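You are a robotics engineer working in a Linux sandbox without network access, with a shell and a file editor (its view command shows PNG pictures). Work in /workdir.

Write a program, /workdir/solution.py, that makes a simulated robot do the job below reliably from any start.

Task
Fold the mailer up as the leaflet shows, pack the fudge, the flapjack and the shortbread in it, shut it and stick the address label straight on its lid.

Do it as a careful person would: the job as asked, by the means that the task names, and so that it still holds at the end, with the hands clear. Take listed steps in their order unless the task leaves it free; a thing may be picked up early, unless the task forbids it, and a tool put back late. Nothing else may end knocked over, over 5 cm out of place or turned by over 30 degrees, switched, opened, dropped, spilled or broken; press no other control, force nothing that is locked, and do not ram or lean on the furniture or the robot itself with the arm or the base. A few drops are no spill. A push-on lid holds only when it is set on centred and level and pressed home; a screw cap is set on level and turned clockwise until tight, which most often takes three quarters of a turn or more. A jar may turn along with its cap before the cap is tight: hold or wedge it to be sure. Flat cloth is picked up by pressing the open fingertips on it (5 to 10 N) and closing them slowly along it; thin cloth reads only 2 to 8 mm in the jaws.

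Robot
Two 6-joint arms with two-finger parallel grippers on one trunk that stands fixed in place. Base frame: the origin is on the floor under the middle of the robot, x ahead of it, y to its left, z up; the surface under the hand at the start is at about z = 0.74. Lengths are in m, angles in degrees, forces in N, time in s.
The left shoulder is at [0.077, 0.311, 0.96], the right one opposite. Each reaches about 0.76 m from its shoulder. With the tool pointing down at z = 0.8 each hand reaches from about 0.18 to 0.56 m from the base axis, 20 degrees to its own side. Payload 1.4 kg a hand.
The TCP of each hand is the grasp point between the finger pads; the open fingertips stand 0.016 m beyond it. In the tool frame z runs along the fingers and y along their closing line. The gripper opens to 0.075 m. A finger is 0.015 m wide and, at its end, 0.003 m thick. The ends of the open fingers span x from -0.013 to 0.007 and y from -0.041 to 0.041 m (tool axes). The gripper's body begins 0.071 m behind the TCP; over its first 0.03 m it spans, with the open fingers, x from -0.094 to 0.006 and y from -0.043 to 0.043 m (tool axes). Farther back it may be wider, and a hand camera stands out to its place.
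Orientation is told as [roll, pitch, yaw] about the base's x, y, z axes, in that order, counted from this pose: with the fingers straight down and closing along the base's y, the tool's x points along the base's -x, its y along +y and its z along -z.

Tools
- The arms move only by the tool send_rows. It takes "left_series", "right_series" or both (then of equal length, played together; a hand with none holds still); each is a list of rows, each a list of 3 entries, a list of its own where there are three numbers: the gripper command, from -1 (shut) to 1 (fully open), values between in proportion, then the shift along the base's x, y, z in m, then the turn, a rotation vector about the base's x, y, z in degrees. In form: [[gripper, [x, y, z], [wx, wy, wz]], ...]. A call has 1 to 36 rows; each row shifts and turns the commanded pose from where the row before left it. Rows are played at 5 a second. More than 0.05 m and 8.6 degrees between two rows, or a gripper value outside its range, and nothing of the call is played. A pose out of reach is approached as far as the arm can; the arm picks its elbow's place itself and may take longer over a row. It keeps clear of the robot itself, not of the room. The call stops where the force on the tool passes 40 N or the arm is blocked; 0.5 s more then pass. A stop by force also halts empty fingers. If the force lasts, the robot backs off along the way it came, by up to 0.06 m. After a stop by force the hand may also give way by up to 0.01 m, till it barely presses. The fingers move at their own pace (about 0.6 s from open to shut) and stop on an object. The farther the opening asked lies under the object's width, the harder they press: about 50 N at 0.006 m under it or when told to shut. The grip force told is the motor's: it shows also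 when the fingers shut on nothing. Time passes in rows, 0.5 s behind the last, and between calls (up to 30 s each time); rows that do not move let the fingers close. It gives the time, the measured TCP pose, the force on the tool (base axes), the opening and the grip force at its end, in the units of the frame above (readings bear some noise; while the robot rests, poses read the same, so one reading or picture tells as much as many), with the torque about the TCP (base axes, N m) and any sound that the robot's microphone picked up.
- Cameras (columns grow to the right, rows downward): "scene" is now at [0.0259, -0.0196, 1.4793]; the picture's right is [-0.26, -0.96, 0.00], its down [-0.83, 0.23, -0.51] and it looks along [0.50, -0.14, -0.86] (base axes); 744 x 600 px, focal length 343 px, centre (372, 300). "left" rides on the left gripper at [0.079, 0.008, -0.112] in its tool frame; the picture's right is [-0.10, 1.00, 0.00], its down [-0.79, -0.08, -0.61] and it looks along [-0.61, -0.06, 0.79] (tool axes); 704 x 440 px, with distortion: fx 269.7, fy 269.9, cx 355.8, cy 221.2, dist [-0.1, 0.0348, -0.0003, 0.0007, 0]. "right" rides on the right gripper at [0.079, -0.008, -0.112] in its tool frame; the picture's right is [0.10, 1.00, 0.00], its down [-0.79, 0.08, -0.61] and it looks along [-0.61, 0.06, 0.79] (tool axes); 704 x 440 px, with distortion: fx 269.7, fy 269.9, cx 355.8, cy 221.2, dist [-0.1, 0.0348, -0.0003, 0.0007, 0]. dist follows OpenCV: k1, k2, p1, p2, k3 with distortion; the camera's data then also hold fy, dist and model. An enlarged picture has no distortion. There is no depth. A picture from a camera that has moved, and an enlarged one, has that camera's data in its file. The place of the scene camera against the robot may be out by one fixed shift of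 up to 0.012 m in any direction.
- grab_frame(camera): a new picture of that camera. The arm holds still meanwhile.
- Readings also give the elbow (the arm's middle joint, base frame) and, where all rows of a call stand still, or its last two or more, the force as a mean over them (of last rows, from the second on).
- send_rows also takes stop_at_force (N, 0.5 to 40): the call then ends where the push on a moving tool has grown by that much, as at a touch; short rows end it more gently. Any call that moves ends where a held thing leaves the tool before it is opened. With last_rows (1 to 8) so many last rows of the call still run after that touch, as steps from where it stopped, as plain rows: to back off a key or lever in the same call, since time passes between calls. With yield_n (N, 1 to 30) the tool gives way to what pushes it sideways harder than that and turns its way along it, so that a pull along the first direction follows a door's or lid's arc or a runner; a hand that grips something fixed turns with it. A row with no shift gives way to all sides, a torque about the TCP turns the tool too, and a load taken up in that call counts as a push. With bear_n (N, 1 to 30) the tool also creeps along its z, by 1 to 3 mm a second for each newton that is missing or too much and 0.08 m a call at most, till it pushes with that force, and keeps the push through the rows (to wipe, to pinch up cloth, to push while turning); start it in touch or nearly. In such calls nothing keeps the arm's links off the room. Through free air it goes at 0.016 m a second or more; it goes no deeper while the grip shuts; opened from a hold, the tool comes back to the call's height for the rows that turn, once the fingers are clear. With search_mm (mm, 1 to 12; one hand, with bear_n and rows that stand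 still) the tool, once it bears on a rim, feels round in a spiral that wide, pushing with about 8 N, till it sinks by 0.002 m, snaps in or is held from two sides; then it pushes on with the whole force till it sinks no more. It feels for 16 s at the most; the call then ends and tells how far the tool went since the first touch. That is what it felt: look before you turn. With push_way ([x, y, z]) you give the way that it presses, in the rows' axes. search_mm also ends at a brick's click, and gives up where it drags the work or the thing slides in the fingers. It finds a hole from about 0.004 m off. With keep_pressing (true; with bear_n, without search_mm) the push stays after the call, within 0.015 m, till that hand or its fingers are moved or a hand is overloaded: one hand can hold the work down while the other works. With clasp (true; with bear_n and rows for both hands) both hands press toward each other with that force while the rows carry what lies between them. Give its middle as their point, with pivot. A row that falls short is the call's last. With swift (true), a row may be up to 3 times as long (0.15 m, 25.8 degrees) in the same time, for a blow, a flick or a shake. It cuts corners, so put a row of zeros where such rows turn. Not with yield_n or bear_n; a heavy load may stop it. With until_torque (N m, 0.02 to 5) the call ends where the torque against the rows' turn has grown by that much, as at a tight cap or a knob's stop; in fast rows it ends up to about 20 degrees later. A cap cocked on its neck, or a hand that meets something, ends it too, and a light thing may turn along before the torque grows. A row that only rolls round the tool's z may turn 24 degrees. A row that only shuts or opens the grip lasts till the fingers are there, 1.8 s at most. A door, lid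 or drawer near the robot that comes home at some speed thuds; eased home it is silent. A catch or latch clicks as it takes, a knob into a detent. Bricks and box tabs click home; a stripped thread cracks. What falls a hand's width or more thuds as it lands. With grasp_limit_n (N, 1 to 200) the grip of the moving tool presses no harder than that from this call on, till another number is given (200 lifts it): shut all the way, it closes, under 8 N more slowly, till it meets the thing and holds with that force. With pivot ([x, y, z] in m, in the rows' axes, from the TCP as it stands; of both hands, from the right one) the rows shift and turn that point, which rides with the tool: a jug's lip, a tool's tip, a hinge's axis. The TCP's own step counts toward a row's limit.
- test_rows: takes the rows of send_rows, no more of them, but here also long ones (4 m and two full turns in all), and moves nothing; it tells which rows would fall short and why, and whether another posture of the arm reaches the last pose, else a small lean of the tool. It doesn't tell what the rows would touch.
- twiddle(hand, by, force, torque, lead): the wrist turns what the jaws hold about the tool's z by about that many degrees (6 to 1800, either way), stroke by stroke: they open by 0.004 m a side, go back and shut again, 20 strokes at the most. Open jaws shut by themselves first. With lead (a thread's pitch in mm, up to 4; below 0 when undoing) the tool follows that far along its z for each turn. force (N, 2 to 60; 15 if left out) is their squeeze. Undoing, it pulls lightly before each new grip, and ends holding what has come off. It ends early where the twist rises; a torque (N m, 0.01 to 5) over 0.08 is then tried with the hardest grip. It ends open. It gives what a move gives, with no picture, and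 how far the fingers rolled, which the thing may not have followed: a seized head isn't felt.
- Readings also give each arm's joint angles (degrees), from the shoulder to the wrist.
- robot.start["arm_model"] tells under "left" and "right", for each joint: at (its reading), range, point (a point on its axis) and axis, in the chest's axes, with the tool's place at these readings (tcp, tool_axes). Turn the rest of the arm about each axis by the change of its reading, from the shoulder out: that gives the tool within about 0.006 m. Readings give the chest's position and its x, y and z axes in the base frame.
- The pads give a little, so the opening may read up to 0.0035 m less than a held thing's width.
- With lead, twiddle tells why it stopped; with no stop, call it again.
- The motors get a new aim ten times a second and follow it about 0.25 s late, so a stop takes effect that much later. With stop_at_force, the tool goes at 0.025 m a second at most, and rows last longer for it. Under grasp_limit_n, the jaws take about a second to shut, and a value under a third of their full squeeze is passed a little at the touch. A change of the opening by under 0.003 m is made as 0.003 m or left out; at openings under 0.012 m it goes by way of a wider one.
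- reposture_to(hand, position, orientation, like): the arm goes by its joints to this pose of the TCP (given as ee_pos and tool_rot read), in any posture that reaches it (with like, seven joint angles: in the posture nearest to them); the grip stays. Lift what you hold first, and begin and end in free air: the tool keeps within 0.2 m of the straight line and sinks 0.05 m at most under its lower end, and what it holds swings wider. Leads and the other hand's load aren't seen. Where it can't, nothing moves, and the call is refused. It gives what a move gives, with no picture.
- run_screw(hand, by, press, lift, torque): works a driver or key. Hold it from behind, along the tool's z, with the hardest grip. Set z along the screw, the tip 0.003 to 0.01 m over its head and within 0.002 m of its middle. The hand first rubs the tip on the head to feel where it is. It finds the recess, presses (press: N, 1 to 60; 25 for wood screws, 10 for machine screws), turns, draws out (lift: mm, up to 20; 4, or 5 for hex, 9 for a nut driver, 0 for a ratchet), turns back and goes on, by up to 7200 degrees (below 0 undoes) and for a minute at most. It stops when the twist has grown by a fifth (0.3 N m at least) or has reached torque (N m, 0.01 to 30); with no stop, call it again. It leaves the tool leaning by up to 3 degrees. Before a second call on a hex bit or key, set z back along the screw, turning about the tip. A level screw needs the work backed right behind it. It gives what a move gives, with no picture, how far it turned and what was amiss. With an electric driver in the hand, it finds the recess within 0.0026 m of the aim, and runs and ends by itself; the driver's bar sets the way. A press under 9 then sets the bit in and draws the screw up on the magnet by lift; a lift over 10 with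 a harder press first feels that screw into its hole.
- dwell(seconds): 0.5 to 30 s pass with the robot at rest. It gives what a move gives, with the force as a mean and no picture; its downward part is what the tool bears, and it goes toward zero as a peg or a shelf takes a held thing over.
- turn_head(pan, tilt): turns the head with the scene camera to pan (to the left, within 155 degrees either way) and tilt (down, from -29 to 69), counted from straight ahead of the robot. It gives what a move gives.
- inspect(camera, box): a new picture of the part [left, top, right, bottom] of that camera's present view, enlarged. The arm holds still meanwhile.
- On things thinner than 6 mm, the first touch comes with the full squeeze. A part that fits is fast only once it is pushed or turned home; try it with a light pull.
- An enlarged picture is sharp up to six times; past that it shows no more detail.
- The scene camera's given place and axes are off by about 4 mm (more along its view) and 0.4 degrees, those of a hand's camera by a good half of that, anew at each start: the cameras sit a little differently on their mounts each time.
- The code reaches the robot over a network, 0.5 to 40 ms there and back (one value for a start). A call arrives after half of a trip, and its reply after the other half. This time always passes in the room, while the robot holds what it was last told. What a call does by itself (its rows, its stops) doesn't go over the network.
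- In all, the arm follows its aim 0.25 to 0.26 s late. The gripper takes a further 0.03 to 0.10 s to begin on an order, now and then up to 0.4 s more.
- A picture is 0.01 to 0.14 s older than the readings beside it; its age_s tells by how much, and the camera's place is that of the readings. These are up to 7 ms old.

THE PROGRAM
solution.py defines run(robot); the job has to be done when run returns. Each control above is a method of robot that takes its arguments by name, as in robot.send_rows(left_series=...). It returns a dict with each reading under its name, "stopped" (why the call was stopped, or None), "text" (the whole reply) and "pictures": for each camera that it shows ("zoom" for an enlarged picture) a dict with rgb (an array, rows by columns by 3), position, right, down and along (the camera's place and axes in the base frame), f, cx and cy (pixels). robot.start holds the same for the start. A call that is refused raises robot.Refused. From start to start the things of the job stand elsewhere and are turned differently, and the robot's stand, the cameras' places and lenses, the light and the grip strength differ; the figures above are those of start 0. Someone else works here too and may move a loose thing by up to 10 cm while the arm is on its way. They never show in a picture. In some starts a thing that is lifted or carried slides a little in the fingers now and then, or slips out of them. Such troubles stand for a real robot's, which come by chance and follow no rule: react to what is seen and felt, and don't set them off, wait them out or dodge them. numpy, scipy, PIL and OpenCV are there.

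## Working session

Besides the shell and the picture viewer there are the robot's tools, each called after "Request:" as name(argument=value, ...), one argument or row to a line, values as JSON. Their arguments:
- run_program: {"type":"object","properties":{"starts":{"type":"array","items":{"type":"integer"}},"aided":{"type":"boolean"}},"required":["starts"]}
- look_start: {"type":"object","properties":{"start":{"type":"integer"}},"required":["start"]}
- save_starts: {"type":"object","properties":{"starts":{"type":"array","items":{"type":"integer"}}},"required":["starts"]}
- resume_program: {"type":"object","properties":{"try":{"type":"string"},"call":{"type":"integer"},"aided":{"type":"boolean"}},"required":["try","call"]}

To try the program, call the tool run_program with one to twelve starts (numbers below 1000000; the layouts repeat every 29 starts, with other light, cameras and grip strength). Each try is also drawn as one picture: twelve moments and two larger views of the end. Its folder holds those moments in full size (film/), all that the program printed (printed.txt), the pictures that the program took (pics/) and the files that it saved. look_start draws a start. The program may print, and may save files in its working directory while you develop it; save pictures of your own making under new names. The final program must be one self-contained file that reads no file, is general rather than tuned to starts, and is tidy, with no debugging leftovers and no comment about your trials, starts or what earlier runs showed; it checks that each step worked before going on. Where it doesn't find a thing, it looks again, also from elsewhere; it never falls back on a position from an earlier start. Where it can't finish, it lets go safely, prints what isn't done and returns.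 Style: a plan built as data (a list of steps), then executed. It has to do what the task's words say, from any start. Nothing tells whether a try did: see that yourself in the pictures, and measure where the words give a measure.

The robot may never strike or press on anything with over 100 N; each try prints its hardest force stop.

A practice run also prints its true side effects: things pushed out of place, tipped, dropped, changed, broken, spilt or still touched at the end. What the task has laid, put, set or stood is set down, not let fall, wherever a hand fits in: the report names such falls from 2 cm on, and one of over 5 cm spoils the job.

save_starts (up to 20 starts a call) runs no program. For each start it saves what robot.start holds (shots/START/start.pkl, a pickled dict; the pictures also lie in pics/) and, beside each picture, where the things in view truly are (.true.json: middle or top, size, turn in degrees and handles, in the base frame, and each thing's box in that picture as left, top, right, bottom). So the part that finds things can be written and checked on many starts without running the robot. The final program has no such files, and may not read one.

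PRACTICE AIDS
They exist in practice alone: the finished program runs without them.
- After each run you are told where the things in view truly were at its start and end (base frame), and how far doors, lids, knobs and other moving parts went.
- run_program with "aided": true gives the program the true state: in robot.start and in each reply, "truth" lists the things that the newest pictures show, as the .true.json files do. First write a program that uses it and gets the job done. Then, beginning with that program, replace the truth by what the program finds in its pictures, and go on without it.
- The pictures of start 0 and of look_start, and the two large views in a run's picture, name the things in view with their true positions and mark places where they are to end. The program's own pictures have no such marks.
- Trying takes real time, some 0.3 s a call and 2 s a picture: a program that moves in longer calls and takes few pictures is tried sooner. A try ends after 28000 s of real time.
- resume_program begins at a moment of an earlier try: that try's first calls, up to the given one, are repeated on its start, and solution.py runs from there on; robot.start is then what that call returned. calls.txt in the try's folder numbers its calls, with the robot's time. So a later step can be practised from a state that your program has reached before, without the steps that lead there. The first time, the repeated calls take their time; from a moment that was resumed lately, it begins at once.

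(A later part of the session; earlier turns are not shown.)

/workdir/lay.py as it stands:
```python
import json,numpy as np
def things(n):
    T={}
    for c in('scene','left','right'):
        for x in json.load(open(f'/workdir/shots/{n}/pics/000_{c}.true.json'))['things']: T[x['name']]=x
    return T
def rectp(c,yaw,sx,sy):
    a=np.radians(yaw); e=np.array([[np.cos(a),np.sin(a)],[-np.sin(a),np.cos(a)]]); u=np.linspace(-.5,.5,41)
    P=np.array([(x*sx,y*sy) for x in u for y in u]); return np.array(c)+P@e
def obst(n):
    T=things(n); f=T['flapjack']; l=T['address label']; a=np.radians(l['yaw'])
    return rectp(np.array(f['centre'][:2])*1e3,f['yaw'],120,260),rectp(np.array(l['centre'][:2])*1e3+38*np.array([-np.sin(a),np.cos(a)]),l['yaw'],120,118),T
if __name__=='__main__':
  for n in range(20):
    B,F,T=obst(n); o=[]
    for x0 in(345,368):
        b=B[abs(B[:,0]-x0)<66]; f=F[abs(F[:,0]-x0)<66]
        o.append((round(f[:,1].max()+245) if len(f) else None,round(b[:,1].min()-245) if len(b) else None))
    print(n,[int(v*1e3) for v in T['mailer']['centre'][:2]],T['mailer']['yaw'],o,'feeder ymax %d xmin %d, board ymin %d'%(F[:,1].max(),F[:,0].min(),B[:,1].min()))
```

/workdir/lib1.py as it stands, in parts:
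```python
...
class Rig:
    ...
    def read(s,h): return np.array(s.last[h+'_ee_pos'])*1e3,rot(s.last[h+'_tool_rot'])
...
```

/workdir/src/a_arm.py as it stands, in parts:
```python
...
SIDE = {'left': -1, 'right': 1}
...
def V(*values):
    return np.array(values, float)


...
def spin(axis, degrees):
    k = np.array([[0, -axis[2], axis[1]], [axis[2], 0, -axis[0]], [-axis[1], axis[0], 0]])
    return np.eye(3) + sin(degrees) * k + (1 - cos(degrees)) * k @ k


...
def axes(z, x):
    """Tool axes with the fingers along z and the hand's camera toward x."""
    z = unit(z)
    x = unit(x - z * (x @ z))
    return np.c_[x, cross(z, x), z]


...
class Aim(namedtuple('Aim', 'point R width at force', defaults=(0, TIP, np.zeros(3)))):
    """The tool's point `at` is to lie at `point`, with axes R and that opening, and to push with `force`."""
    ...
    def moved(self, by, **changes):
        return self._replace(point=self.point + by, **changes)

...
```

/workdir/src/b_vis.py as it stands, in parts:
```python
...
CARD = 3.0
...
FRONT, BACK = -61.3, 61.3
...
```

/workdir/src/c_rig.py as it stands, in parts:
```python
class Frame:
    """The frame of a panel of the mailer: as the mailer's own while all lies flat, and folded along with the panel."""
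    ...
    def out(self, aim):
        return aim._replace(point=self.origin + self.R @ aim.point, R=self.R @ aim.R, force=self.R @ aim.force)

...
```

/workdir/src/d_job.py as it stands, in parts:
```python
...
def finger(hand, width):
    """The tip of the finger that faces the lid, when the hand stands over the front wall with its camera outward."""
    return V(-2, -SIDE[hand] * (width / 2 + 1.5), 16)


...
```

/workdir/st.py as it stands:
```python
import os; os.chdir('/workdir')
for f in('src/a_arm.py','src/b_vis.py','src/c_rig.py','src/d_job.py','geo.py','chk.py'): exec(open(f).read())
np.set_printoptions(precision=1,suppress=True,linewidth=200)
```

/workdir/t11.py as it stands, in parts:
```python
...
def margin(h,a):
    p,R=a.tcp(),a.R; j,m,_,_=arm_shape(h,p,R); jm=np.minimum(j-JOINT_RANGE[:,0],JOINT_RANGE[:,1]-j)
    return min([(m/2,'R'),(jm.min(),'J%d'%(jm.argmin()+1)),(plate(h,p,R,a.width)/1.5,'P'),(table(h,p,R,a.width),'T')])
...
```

View /workdir/pics/m.png

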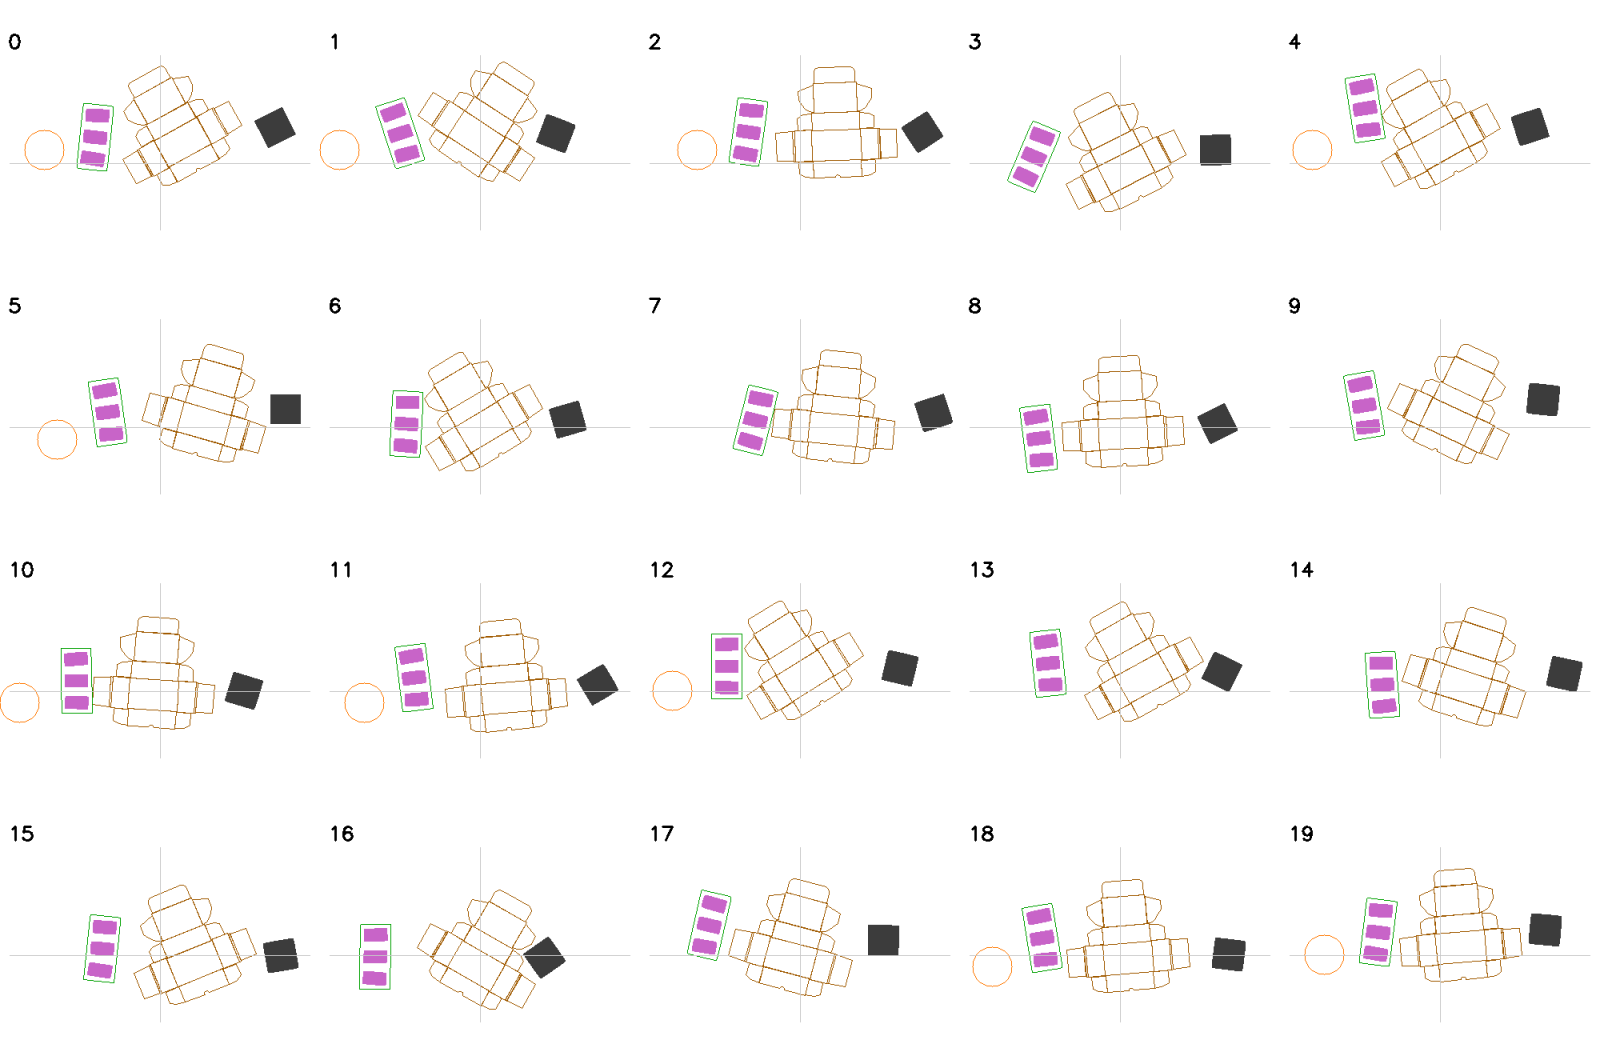

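```bash
cd /workdir && head -40 runs/023*/log.txt | cut -c1-200; cat > t17.py <<'E'
exec(open('t11.py').read().split("if __name__")[0])
from lay import things
def rf(hand,box,x,lean):
    s=SIDE[hand]; up=spin(Y,s*lean)@axes(-Z,s*X); F=Frame(box)
    P=lambda t,w:Aim(V(x,FRONT+2.3,CARD),spin(X,-t)@up,w,finger(hand,w))
    ms=[margin(hand,F.out(a)) for a in(P(-2,75).moved(50*Z),P(-2,75),P(50,68),P(35,75),P(50,60))]
    return min((m if m[1]!='T' else (99,'T')) for m in ms)
for n in range(20):
    m=things(n)['mailer']; b=B(m['centre'][0]*1e3,m['centre'][1]*1e3,m['yaw']); o=[]
    for lean in(0,15,30):
        best=max((rf(h,b,SIDE[h]*x,lean),h[0],x) for h in SIDE for x in(-50,-30,30,50,70))
        o.append('%5.0f%-3s %s %d'%(*best[0],*best[1:]))
    print(n,[round(b[k]) for k in('x','y','yaw')],' | '.join(o))
for h in SIDE:
  for y in(-140,-70,0,90): print(h,y,[ '%.0f%s'%rf(h,B(x,y),SIDE[h]*50,0) for x in(340,355,370,385,400,420,440)])
E
python3 t17.py
```

```text
23 26s square_up:608 r [-0.   3.3  2.9][ 0.2  0.2 -0.4] F[ 0 -1  2] w74.9/0 lag[0.43, 0.23, 0.64, -0.6, 0.1, -0.02][ 37  25 124  29  86 -56] M(342 -106 0|-85 t0)
24 28s square_up:609 r [ 0.7 -1.6 -1.2][-0.6  0.3 -0.1] F[ 1 -1 11] w74.9/0 lag[0.29, 2.45, 1.34, -1.13, -2.27, 0.19][ 37  28 125  25  86 -57] M(342 -106 0|-85 t0)
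25 29s square_up:610 r [ 0.8 -3.  -1.3][-0.5 -0.1  1. ] F[ 0 -6 10] w74.6/0 lag[-0.58, 2.19, -0.24, -4.25, 0.02, -0.38][ 35  33 118  28  86 -56] M(360 -106 0|-85 t0)
26 31s square_up:611 r [ 0.6 -1.2 -2.7][-0.3 -0.1  0.1] F[ 1 -1 -5] w74.9/0 lag[-0.01, -0.32, -0.29, 0.29, 0.02, 0.13][ 34  22 112  45  86 -56] M(360 -107 0|-85 t0)
27 33s park:508 r [-0.5 -1.2 -2.3][-0.5 -0.3  0.1] F[-1 -3 -4] w0.0/41 lag[-0.36, -0.22, -0.43, 0.18, -0.42, -0.31][ -7  -2 110  71  87 -52] M(360 -107 0|-85 t0)
29   zoom M(360 -107 0|-85 t0)
   fit (352.5 -110.9|-85.5)  q0.69 
== saved square at call 29 33s
30 36s raise_front:623 r [0.  2.5 2.5][-0.1  0.4 -0.6] F[-1 -1  4] w74.9/0 lag[0.56, 0.29, 0.59, -0.69, 0.34, -0.1][ 41  18 137  22  87 -52] M(360 -107 0|-85 t0)
31 37s settle:502 r [-0.7  0.  -0.5][-0.3  0.3  0.1] F[0 1 1] w74.9/0 lag[0.6, 0.13, 0.57, -0.56, 0.66, 0.14][ 42  18 138  21  87 -53] M(360 -107 0|-85 t0)
32 39s raise_front:625 r [-1.1 -2.3 -1.3][-0.5  0.3  0.4] F[ 0  1 11] w74.9/0 lag[0.28, 2.29, 1.56, -0.06, -3.49, 0.24][ 42  21 139  17  87 -53] M(360 -107 1|-85 t0)
33 40s raise_front:628 r [-0.2 -3.1 -1.7][-0.4 -0.   0.3] F[ 0 -2 12] w67.6/8 lag[0.12, 2.22, 1.4, -0.02, -3.67, -0.01][ 42  21 138  18  87 -53] M(359 -106 1|-85 t0)
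34   peek M(359 -106 1|-85 t0)
35 43s raise_front:632 r [ 1.9 -6.4  2.4][-1.3 -1.   1.2] F[ 1 -4 11] w65.0/9 lag[-0.2, 2.29, 0.18, -7.65, -0.05, -2.24][ 28  61  80  86  69 -75] M(360 -106 0|-85 t0) front=52
36   peek M(360 -106 0|-85 t0) front=52
37 46s raise_front:634 r [-0.7 -4.8 -1.1][-1.2  0.   0.6] F[ 0  2 15] w74.9/0 lag[0.21, 2.34, 1.73, -0.97, -3.22, 0.4][ 42  21 139  18  87 -53] M(360 -106 1|-85 t0) front=19
38   peek M(360 -106 1|-85 t0) front=19
39 47s raise_front:628 r [ 0.8 -6.8 -1. ][-1.1 -0.6  0.6] F[ 0 -3 13] w61.9/13 lag[-0.17, 2.37, 1.44, -1.23, -3.44, 0.04][ 42  22 137  19  87 -53] M(358 -106 1|-85 t0) front=19
40   peek M(358 -106 1|-85 t0) front=19
41 50s raise_front:632 r [ 2.8 -7.4  3.4][-1.8 -0.7  1.4] F[ 0 -2 11] w60.8/6 lag[-0.05, 2.18, 0.24, -8.26, -0.02, -1.66][ 28  62  79  86  69 -76] M(358 -106 0|-85 t0) front=71
42   peek M(358 -106 0|-85 t0) front=71
43 53s raise_front:634 r [-0.6 -4.2 -1.3][-0.8  0.   0.5] F[-3  5 11] w74.6/0 lag[0.13, 2.36, 1.48, -0.41, -3.47, 0.21][ 42  21 139  18  87 -53] M(358 -106 1|-85 t0) front=32
44   peek M(358 -106 1|-85 t0) front=32
45 56s raise_front:637 r [  2.  -15.3  -1. ][-2.6 -0.6  0.3] F[-1 -2  8] w22.1/2 lag[-0.38, 2.52, 0.77, -2.99, -1.45, -0.59][ 38  26 130  25  85 -57] M(355 -106 0|-85 t0) front=73
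46   peek M(355 -106 0|-85 t0) front=73
47 58s raise_front:639 r [ 2.4 -1.7  0.2][ 0.3 -1.   0.8] F[-1 -3  4] w2.6/25 lag[0.01, 1.03, 0.04, -1.2, -0.98, -0.33][ 32  40 109  48  78 -65] M(360 -105 1|-85 t0) front=107
48   peek M(360 -105 1|-85 t0) front=107
49 60s raise_front:641 r [ 1.  -2.5 -6. ][-0.6 -0.3  0.5] F[-1 -2 -2] w30.4/0 lag[0.36, -0.48, -0.29, 0.26, 0.35, 0.32][ 37  12 122  46  86 -58] M(366 -104 1|-85 t0) front=54
50 62s park:508 r [0.9 0.8 0.7][ 0.1 -0.1  0.3] F[-3 -8 -4] w0.0/10 lag[0.1, -0.01, 0.19, -0.03, -0.03, 0.42][ -7  -2 109  71  86 -52] M(366 -104 1|-85 t0) front=54
51   zoom M(366 -104 1|-85 t0) front=54
   fit (358.0 -108.3|-85.3) front=81 fearR=-3 q0.56 fearL~1.6
== saved front at call 51 62s
0 [452, -91, -61]   -22R   l 70 |    11R   l 70 |    61P   l 50
1 [474, 14, -123]   -17J4  r 70 |    55J4  r 70 |    70J3  r 30
2 [441, -147, -88]   -19J4  r 70 |   -16J4  r 70 |   -10J4  r -30
3 [343, -25, -63]    10P   l 30 |    27P   l -50 |    20P   l -50
4 [440, -2, -61]    -7J4  l 70 |    57J4  l 50 |    67R   l -30
5 [383, -176, -106]     5J4  r 70 |    11J4  r 70 |    31J3  r -50
6 [367, -17, -59]    16J4  l 50 |    36P   l -30 |    36P   l -50
7 [361, -134, -96]     5J4  r 70 |     9J4  r 70 |    19P   r -50
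8 [342, -12, -87]    -3J4  l 70 |     5J4  r 70 |     6P   r 70
9 [391, -34, -115]     7J4  r 70 |    34P   r 30 |    51P   r -50
10 [353, 26, -94]    -6J4  l 70 |     8P   r 70 |    13P   r -50
11 [342, -106, -85]     3J4  r 70 |     6P   r 70 |     8P   r 70
12 [430, -20, -58]     1J4  l 70 |    54P   l 50 |    60R   l -30
13 [420, -96, -61]   -11J4  l 70 |    44P   l 70 |    46P   l 30
14 [387, -96, -108]     4J4  r 70 |    16J4  r 70 |    43P   r -50
15 [335, -140, -68]     3J4  r 70 |     2J4  r 30 |    10P   l -50
16 [325, 14, -120]     9R   r -30 |    15P   r -50 |     8P   r -50
17 [357, 38, -105]     1J4  r 70 |    10P   r 30 |    20P   r -50
18 [356, -34, -85]    -7J4  r 70 |     9J4  l 70 |    15P   l -50
19 [400, -84, -85]   -13J4  r 70 |    -8J4  r 70 |    16J4  l 70
left -140 ['-29R', '-34R', '-39R', '-45R', '-50R', '-57R', '-65R']
left -70 ['-27J4', '-27J4', '-28J4', '-28J4', '-29J4', '-34R', '-42R']
left 0 ['-6J4', '-11J4', '-16J4', '-27J4', '-31J4', '-31J4', '-32J4']
left 90 ['3J4', '-0J4', '-4J4', '-8J4', '-12J4', '-19J4', '-34J4']
right -140 ['4P', '3J4', '-0J4', '-4J4', '-7J4', '-13J4', '-21J4']
right -70 ['1J4', '-2J4', '-6J4', '-10J4', '-14J4', '-24J4', '-33J4']
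right 0 ['-6J4', '-11J4', '-16J4', '-27J4', '-31J4', '-31J4', '-32J4']
right 90 ['-26J4', '-26J4', '-27J4', '-28J4', '-33R', '-41R', '-48R']
```

```bash
cd /workdir && cat geo.py; ./lg2 200 190 058 | sed -n '/saved wings/,$p' | grep -v -E 'settle|zoom M'; echo; ./lg2 200 200 047 | grep -E 'roll_side|seat|SOUND|let_go' | tail -22; grep -n SOUND runs/047*/log.txt | cut -c1-120
```

```text
# collision spheres for dry runs (needs a_arm loaded)
SP=np.load('/workdir/spheres.npy'); SP=np.r_[SP[6:7],SP[9:],[[0,x,y,-84,15] for x in(-82,-57,-32,-7) for y in(-26,0,26)],[[0,10,0,-125,6],[0,35,0,-122,6],[0,58,0,-120,6],[0,85,0,-116,16]]]
SP=np.r_[np.c_[SP,np.zeros(len(SP))],[[0,x,s*y,z,r,s] for s in(-1,1) for x,y,z,r in((-2,1,11,5),(-6,4,-10,8),(-16,4,-12,7),(-6,8,-35,11),(-30,8,-38,11),(-6,14,-62,12),(-30,14,-62,12),(-55,14,-62,12),(-80,14,-66,12),(-8,20,-78,12),(-80,20,-78,12))]]; LK=SP[:,0].astype(int)
def spheres(h,p,R,w=0):
    _,_,P,A=arm_shape(h,p,R); b,sh,e,wr,c,_=P; l=A[1]; k=A[4]; u=unit(c-wr); fa=unit(wr-e)
    O=np.array([p,c,wr]); M=np.array([R,np.c_[k,l,u],np.c_[cross(fa,l),l,fa]])
    return O[LK]+np.einsum('nij,nj->ni',M[LK],SP[:,1:4]+Y*SP[:,5:6]*w/2)
def gap(PL,PR):
    a,b=spheres('left',*PL),spheres('right',*PR); return (np.linalg.norm(a[:,None]-b[None],axis=-1)-SP[:,4][:,None]-SP[:,4]).min()
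def plate(h,p,R,w=0):
    a=spheres(h,p,R,w); d=np.c_[a[:,0]-154,a[:,2]-859]
    return (np.linalg.norm(np.maximum(d,0),axis=1)+np.minimum(d.max(1),0)-SP[:,4]-10)[LK<2].min()
def table(h,p,R,w=0):
    a=spheres(h,p,R,w); return (a[:,2]-740-SP[:,4])[(SP[:,3]<-30)|(LK>0)].min()
def margins(h,p,R,w=0):
    j,m,_,_=arm_shape(h,p,R); return m,np.minimum(j-JOINT_RANGE[:,0],JOINT_RANGE[:,1]-j).min(),plate(h,p,R,w),table(h,p,R,w)
== saved wings at call 287 466s
288 467s leave_wing:1044 r [-1. 5.2 -0.3][-2.5 -3.1 -0.9] F[0 1 2] w13.0/0 M(463 -6 1|-88 t0) wingL=90 wingR=86 flap=48 lid=31
289 468s leave_wing:1045 r [-2.5 3.4 -4.9][-3.1 -4.5 -0.3] F[0 2 -8] w13.0/0 M(463 -6 1|-88 t0) wingL=90 wingR=86 flap=48 lid=31
290 471s leave_wing:1046 r [0.4 1.9 0.9][-0.1 -0.7 -0.2] F[-1 -7 -2] w13.0/0 M(462 -6 1|-88 t0) wingL=90 flap=48 lid=31 wingR=86 
 fit (454.6 -12.3|-88.4) lid=33 flap=47 wingR=89 wingL=89 q0.78 
292 474s tuck_flap:1070 r [-1.2 -1.2 4.1][0.2 -0.1 0.7] F[-1 2 2] w31.2/0 M(462 -7 1|-88 t0) wingL=90 flap=48 lid=31 wingR=86 
295 478s tuck_flap:1072 r [-0.1 -1.1 1.7][-0.1 -0.2 -0.1] F[-2 3 6] w31.2/1 M(462 -7 0|-88 t0) flap=53 wingL=90 lid=31 wingR=86 
296 479s leave_wing:1044 l [-4.3 0.3 6.5][-1. 0.5 0.2] F[1 1 1] w13.0/0 M(464 -10 0|-87 t0) flap=54 wingL=86 lid=31 wingR=86 
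297 480s leave_wing:1045 l [-3. -0.6 1.5][-2.4 2.3 -0.3] F[1 2 -3] w13.0/0 M(464 -10 0|-87 t0) flap=54 wingL=86 lid=31 wingR=86 
298 482s leave_wing:1046 l [0.5 -1.1 0.9][0.4 -0.4 0.4] F[3 4 0] w13.0/0 M(464 -10 0|-87 t0) flap=54 lid=31 wingR=86 wingL=86 
299 483s tuck_flap:1075 r [1.7 0.4 -0.5][-0.4 -0.5 -0.2] F[-2 2 5] w31.2/0 M(464 -10 0|-87 t0) flap=63 lid=34 wingR=87 wingL=87 
301 484s tuck_flap:1075 r [1.5 -1.3 -3.3][-1.2 -0.8 -0.2] F[-2 3 5] w31.2/0 M(464 -10 0|-87 t0) flap=65 lid=42 wingR=88 wingL=88 
303 486s tuck_flap:1075 r [1.7 0.2 -1.9][-0.8 -0.2 -0.2] F[-1 3 4] w31.2/0 M(464 -10 0|-87 t0) flap=65 lid=48 wingR=88 wingL=88 
305 489s tuck_flap:1078 r [0.9 1.4 -0.3][0. -0.4 -0.2] F[-2 6 2] w31.2/0 M(464 -10 0|-87 t0) wingL=87 wingR=86 flap=54 lid=32
 fit (456.0 -15.0|-87.4) lid=34 flap=49 wingR=89 wingL=89 q0.75 
== saved stable at call 306 489s
307 491s tuck_flap:1084 r [2.3 2.3 1.8][0.3 -0.1 -0.5] F[-8 15 5] w65.8/0 M(464 -10 0|-87 t0) flap=54 lid=32 wingR=86 wingL=87 
309 493s tuck_flap:1086 r [-0.1 -0. -1.7][-0.4 -0.5 -0. ] F[4 -6 -2] w65.8/0 M(464 -10 0|-87 t0) flap=54 lid=32 wingR=86 wingL=87 
310 494s tuck_flap:1088 r [1.2 -1.1 -3.8][-0.6 -0.6 -0.1] F[-1 3 2] w65.8/0 M(464 -10 0|-87 t0) flap=78 lid=35 wingR=87 wingL=87 
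312 496s tuck_flap:1088 r [1.8 -4.2 4.7][-0.6 -0.6 -0. ] F[-5 8 6] w66.0/1 M(464 -9 0|-87 t0) flap=83 lid=36 wingR=87 wingL=87 
314 498s tuck_flap:1088 r [2. -4.4 2.9][-0.9 -0.8 0.1] F[-2 2 5] w66.0/0 M(464 -9 0|-87 t0) flap=95 lid=38 wingR=88 wingL=88 
316 499s tuck_flap:1088 r [2.9 -5.9 1.9][-1.8 -0.9 -0.1] F[0 -1 4] w66.0/1 M(464 -9 0|-87 t0) flap=103 lid=41 wingR=88 wingL=88 
318 500s tuck_flap:1088 r [1.5 -5.1 -3.2][-1.5 -0.6 0.1] F[3 -6 2] w66.0/1 M(464 -9 0|-87 t0) flap=108 lid=55 wingR=88 wingL=88 
320 502s tuck_flap:1088 r [2.3 -3.7 -3.8][-1.5 -0.4 0.1] F[1 -2 2] w66.0/1 M(465 -9 0|-87 t0) flap=108 lid=61 wingR=88 wingL=88 
322 503s tuck_flap:1088 r [2.4 1.1 -3.2][-0.8 -0.5 -0.2] F[-2 2 4] w66.0/1 M(470 -9 0|-86 t0) flap=107 lid=66 wingR=89 wingL=89 
324 504s tuck_flap:1091 r [0.1 6.6 1.7][1.6 -0.4 -0.3] F[0 -2 3] w69.2/1 M(470 -9 0|-86 t0) flap=105 lid=65 wingR=89 wingL=89 
326 506s tuck_flap:1091 r [0.2 9.1 5.3][2.4 -0.3 -0.6] F[2 -2 4] w73.3/0 M(470 -9 0|-86 t0) flap=105 lid=65 wingR=89 wingL=89 
328 507s tuck_flap:1091 r [1.7 5.6 -7.6][1.4 -0.5 -0.2] F[0 0 3] w73.3/1 M(470 -9 0|-86 t0) lid=85 flap=94 wingR=89 wingL=89 
330 508s tuck_flap:1093 r [0.8 6.7 -2.3][1.7 -0.6 -0.2] F[2 -2 9] w73.3/0 M(470 -9 0|-86 t0) lid=91 flap=88 wingR=89 wingL=89 
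331 wait 10 M(470 -9 0|-86 t0) lid=91 flap=88 wingR=89 wingL=89 
332 520s tuck_flap:1095 r [1.1 0.3 -4. ][-0.2 -0.5 0. ] F[-5 10 -2] w73.3/0 M(470 -9 0|-86 t0) lid=91 flap=88 wingR=89 wingL=89
 fit (461.1 -15.0|-87.0) lid=96 flap=88 wingR=89 wingL=89 q0.76 flap~8.0
335 wait 20 M(470 -9 0|-86 t0) wingR=89 wingL=89
== saved shut at call 335 544s
309_zoom 311_zoom 319_zoom 331_zoom 343_zoom 353_zoom 355_zoom 357_zoom 359_zoom 364_zoom 366_zoom 368_zoom 370_zoom 372_zoom 374_zoom 376_zoom 378_zoom 380_zoom 382_zoom 388_zoom 

162 279s roll_side:842 l [2.3 -0.2 -5.7][-0.9 1.5 -0.3] F[1 1 -1] w2.1/52 r [1. 0.9 0.9][0.4 -0.2 0.3] F[-4 -5 2] w0.0/40 M(382 -6 16|-90 t9) fearR=84
163 281s roll_side:843 r [1. 2.8 2.5][0.5 -0.1 -0.1] F[3 4 -1] w0.0/41 M(381 -6 16|-90 t9) fearR=84
165 282s roll_side:845 r [0. -1.3 -5.9][-0.4 -0.9 -0.1] F[-1 0 -2] w0.0/40 l [4.2 -2.4 -1.3][-0.9 -0.2 -0.7] F[-5 -5 2] w2.1/53 M(381 -9 3|-90 t1) innerR=8 topR=9 outerR=20 fearR=84 bearR=82
166 286s roll_side:854 r [-5.7 -8.4 -6. ][-1.2 1. 0.6] F[2 -1 2] w61.9/0 l [3.7 -3. -1.1][-1.2 0.1 -0.3] F[-2 -1 1] w2.1/53 M(380 -7 2|-90 t1) innerR=10 topR=95 
168 288s roll_side:857 r [0.8 -9.4 -1.2][-1.7 0.1 -0.1] F[8 -1 8] w40.3/4 l [1.2 -3.8 -3.3][-0.8 0.9 -0.9] F[-4 -2 0] w2.1/53 M(379 -5 1|-91 t0) innerR=33 topR=99 
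170 290s roll_side:859 r [-0.5 -10.7 2.6][-2.1 0.3 -0.4] F[7 1 10] w21.8/11 M(379 -5 1|-90 t0) innerR=75 
172 292s roll_side:862 r [0. -7.6 1.5][-1.6 0.5 0.2] F[2 0 3] w8.3/53 l [0.5 -3.5 -3.8][-1.1 0.9 -0.3] F[-1 -1 1] w2.1/53 M(380 -3 1|-90 t0) innerR=110 topR=70 
174 293s roll_side:864 r [0.1 -7.5 1.5][-1.4 0.3 0.3] F[1 0 4] w9.1/15 M(380 -3 1|-90 t0) innerR=110 topR=70 
175 294s roll_side:866 r [0.6 -7.2 0.9][-1.5 0.3 0.2] F[2 -3 10] w9.1/14 M(380 -3 1|-90 t0) innerR=110 topR=70 
176 296s roll_side:866 r [0.2 -7.2 -0.7][-1.5 0.4 0.2] F[0 0 18] w9.1/14 heard: click, click M(380 -3 1|-90 t0) innerR=100 topR=80 
177 297s roll_side:866 r [-0.8 -7.5 -2.1][-1.3 0.1 0.2] F[1 -1 21] w9.1/16 M(380 -3 1|-90 t0) innerR=100 topR=80 
178 298s roll_side:866 r [2. -11.1 -22. ][-2.2 0.1 -0.2] F[0 -3 15] w9.6/10 M(379 -4 1|-90 t0) innerR=94 topR=86 
179 299s roll_side:867 r [7.9 -10.7 -13.4][-1.9 -1.5 -0.4] F[1 -1 -7] w8.3/53 M(380 -12 5|-90 t2) innerR=94 topR=86 
180 300s let_go:771 r [6.6 -7.2 -11.1][-1.6 -1.4 -0.3] F[-1 2 -4] w30.4/0 M(381 -10 4|-90 t1) innerR=94 topR=85 
181 301s let_go:772 r [-0.1 -2.3 -3.3][-0.3 -0.3 0.2] F[-2 6 -2] w30.4/0 M(381 -10 4|-90 t1) topR=85 innerR=94 
182 304s seat:875 r [2. 0.5 2.4][0.3 -0. -0.2] F[6 -7 0] w39.5/0 M(381 -10 4|-90 t2) topR=85 innerR=94 
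183 306s seat:876 r [-3.2 1.4 -1. ][0.3 1.2 0.1] F[-1 4 18] w39.3/0 M(381 -6 1|-90 t0) topR=94 
184 308s seat:877 r [0.3 -1. -2.4][-0.2 -0. -0. ] F[-1 -1 -6] w39.5/0 M(381 -6 1|-90 t0) 
185 309s let_go:771 l [2. -1.5 -3.3][-0.5 0.8 -0.3] F[-1 -1 0] w30.2/0 M(381 -6 0|-90 t0) 
186 310s let_go:772 l [4.1 -4.4 -4.3][-1.1 0.6 -0.6] F[0 -3 -5] w30.2/0 M(381 -6 0|-90 t0) 
15:176   SOUND ['heard: click, click'] ['heard']
```

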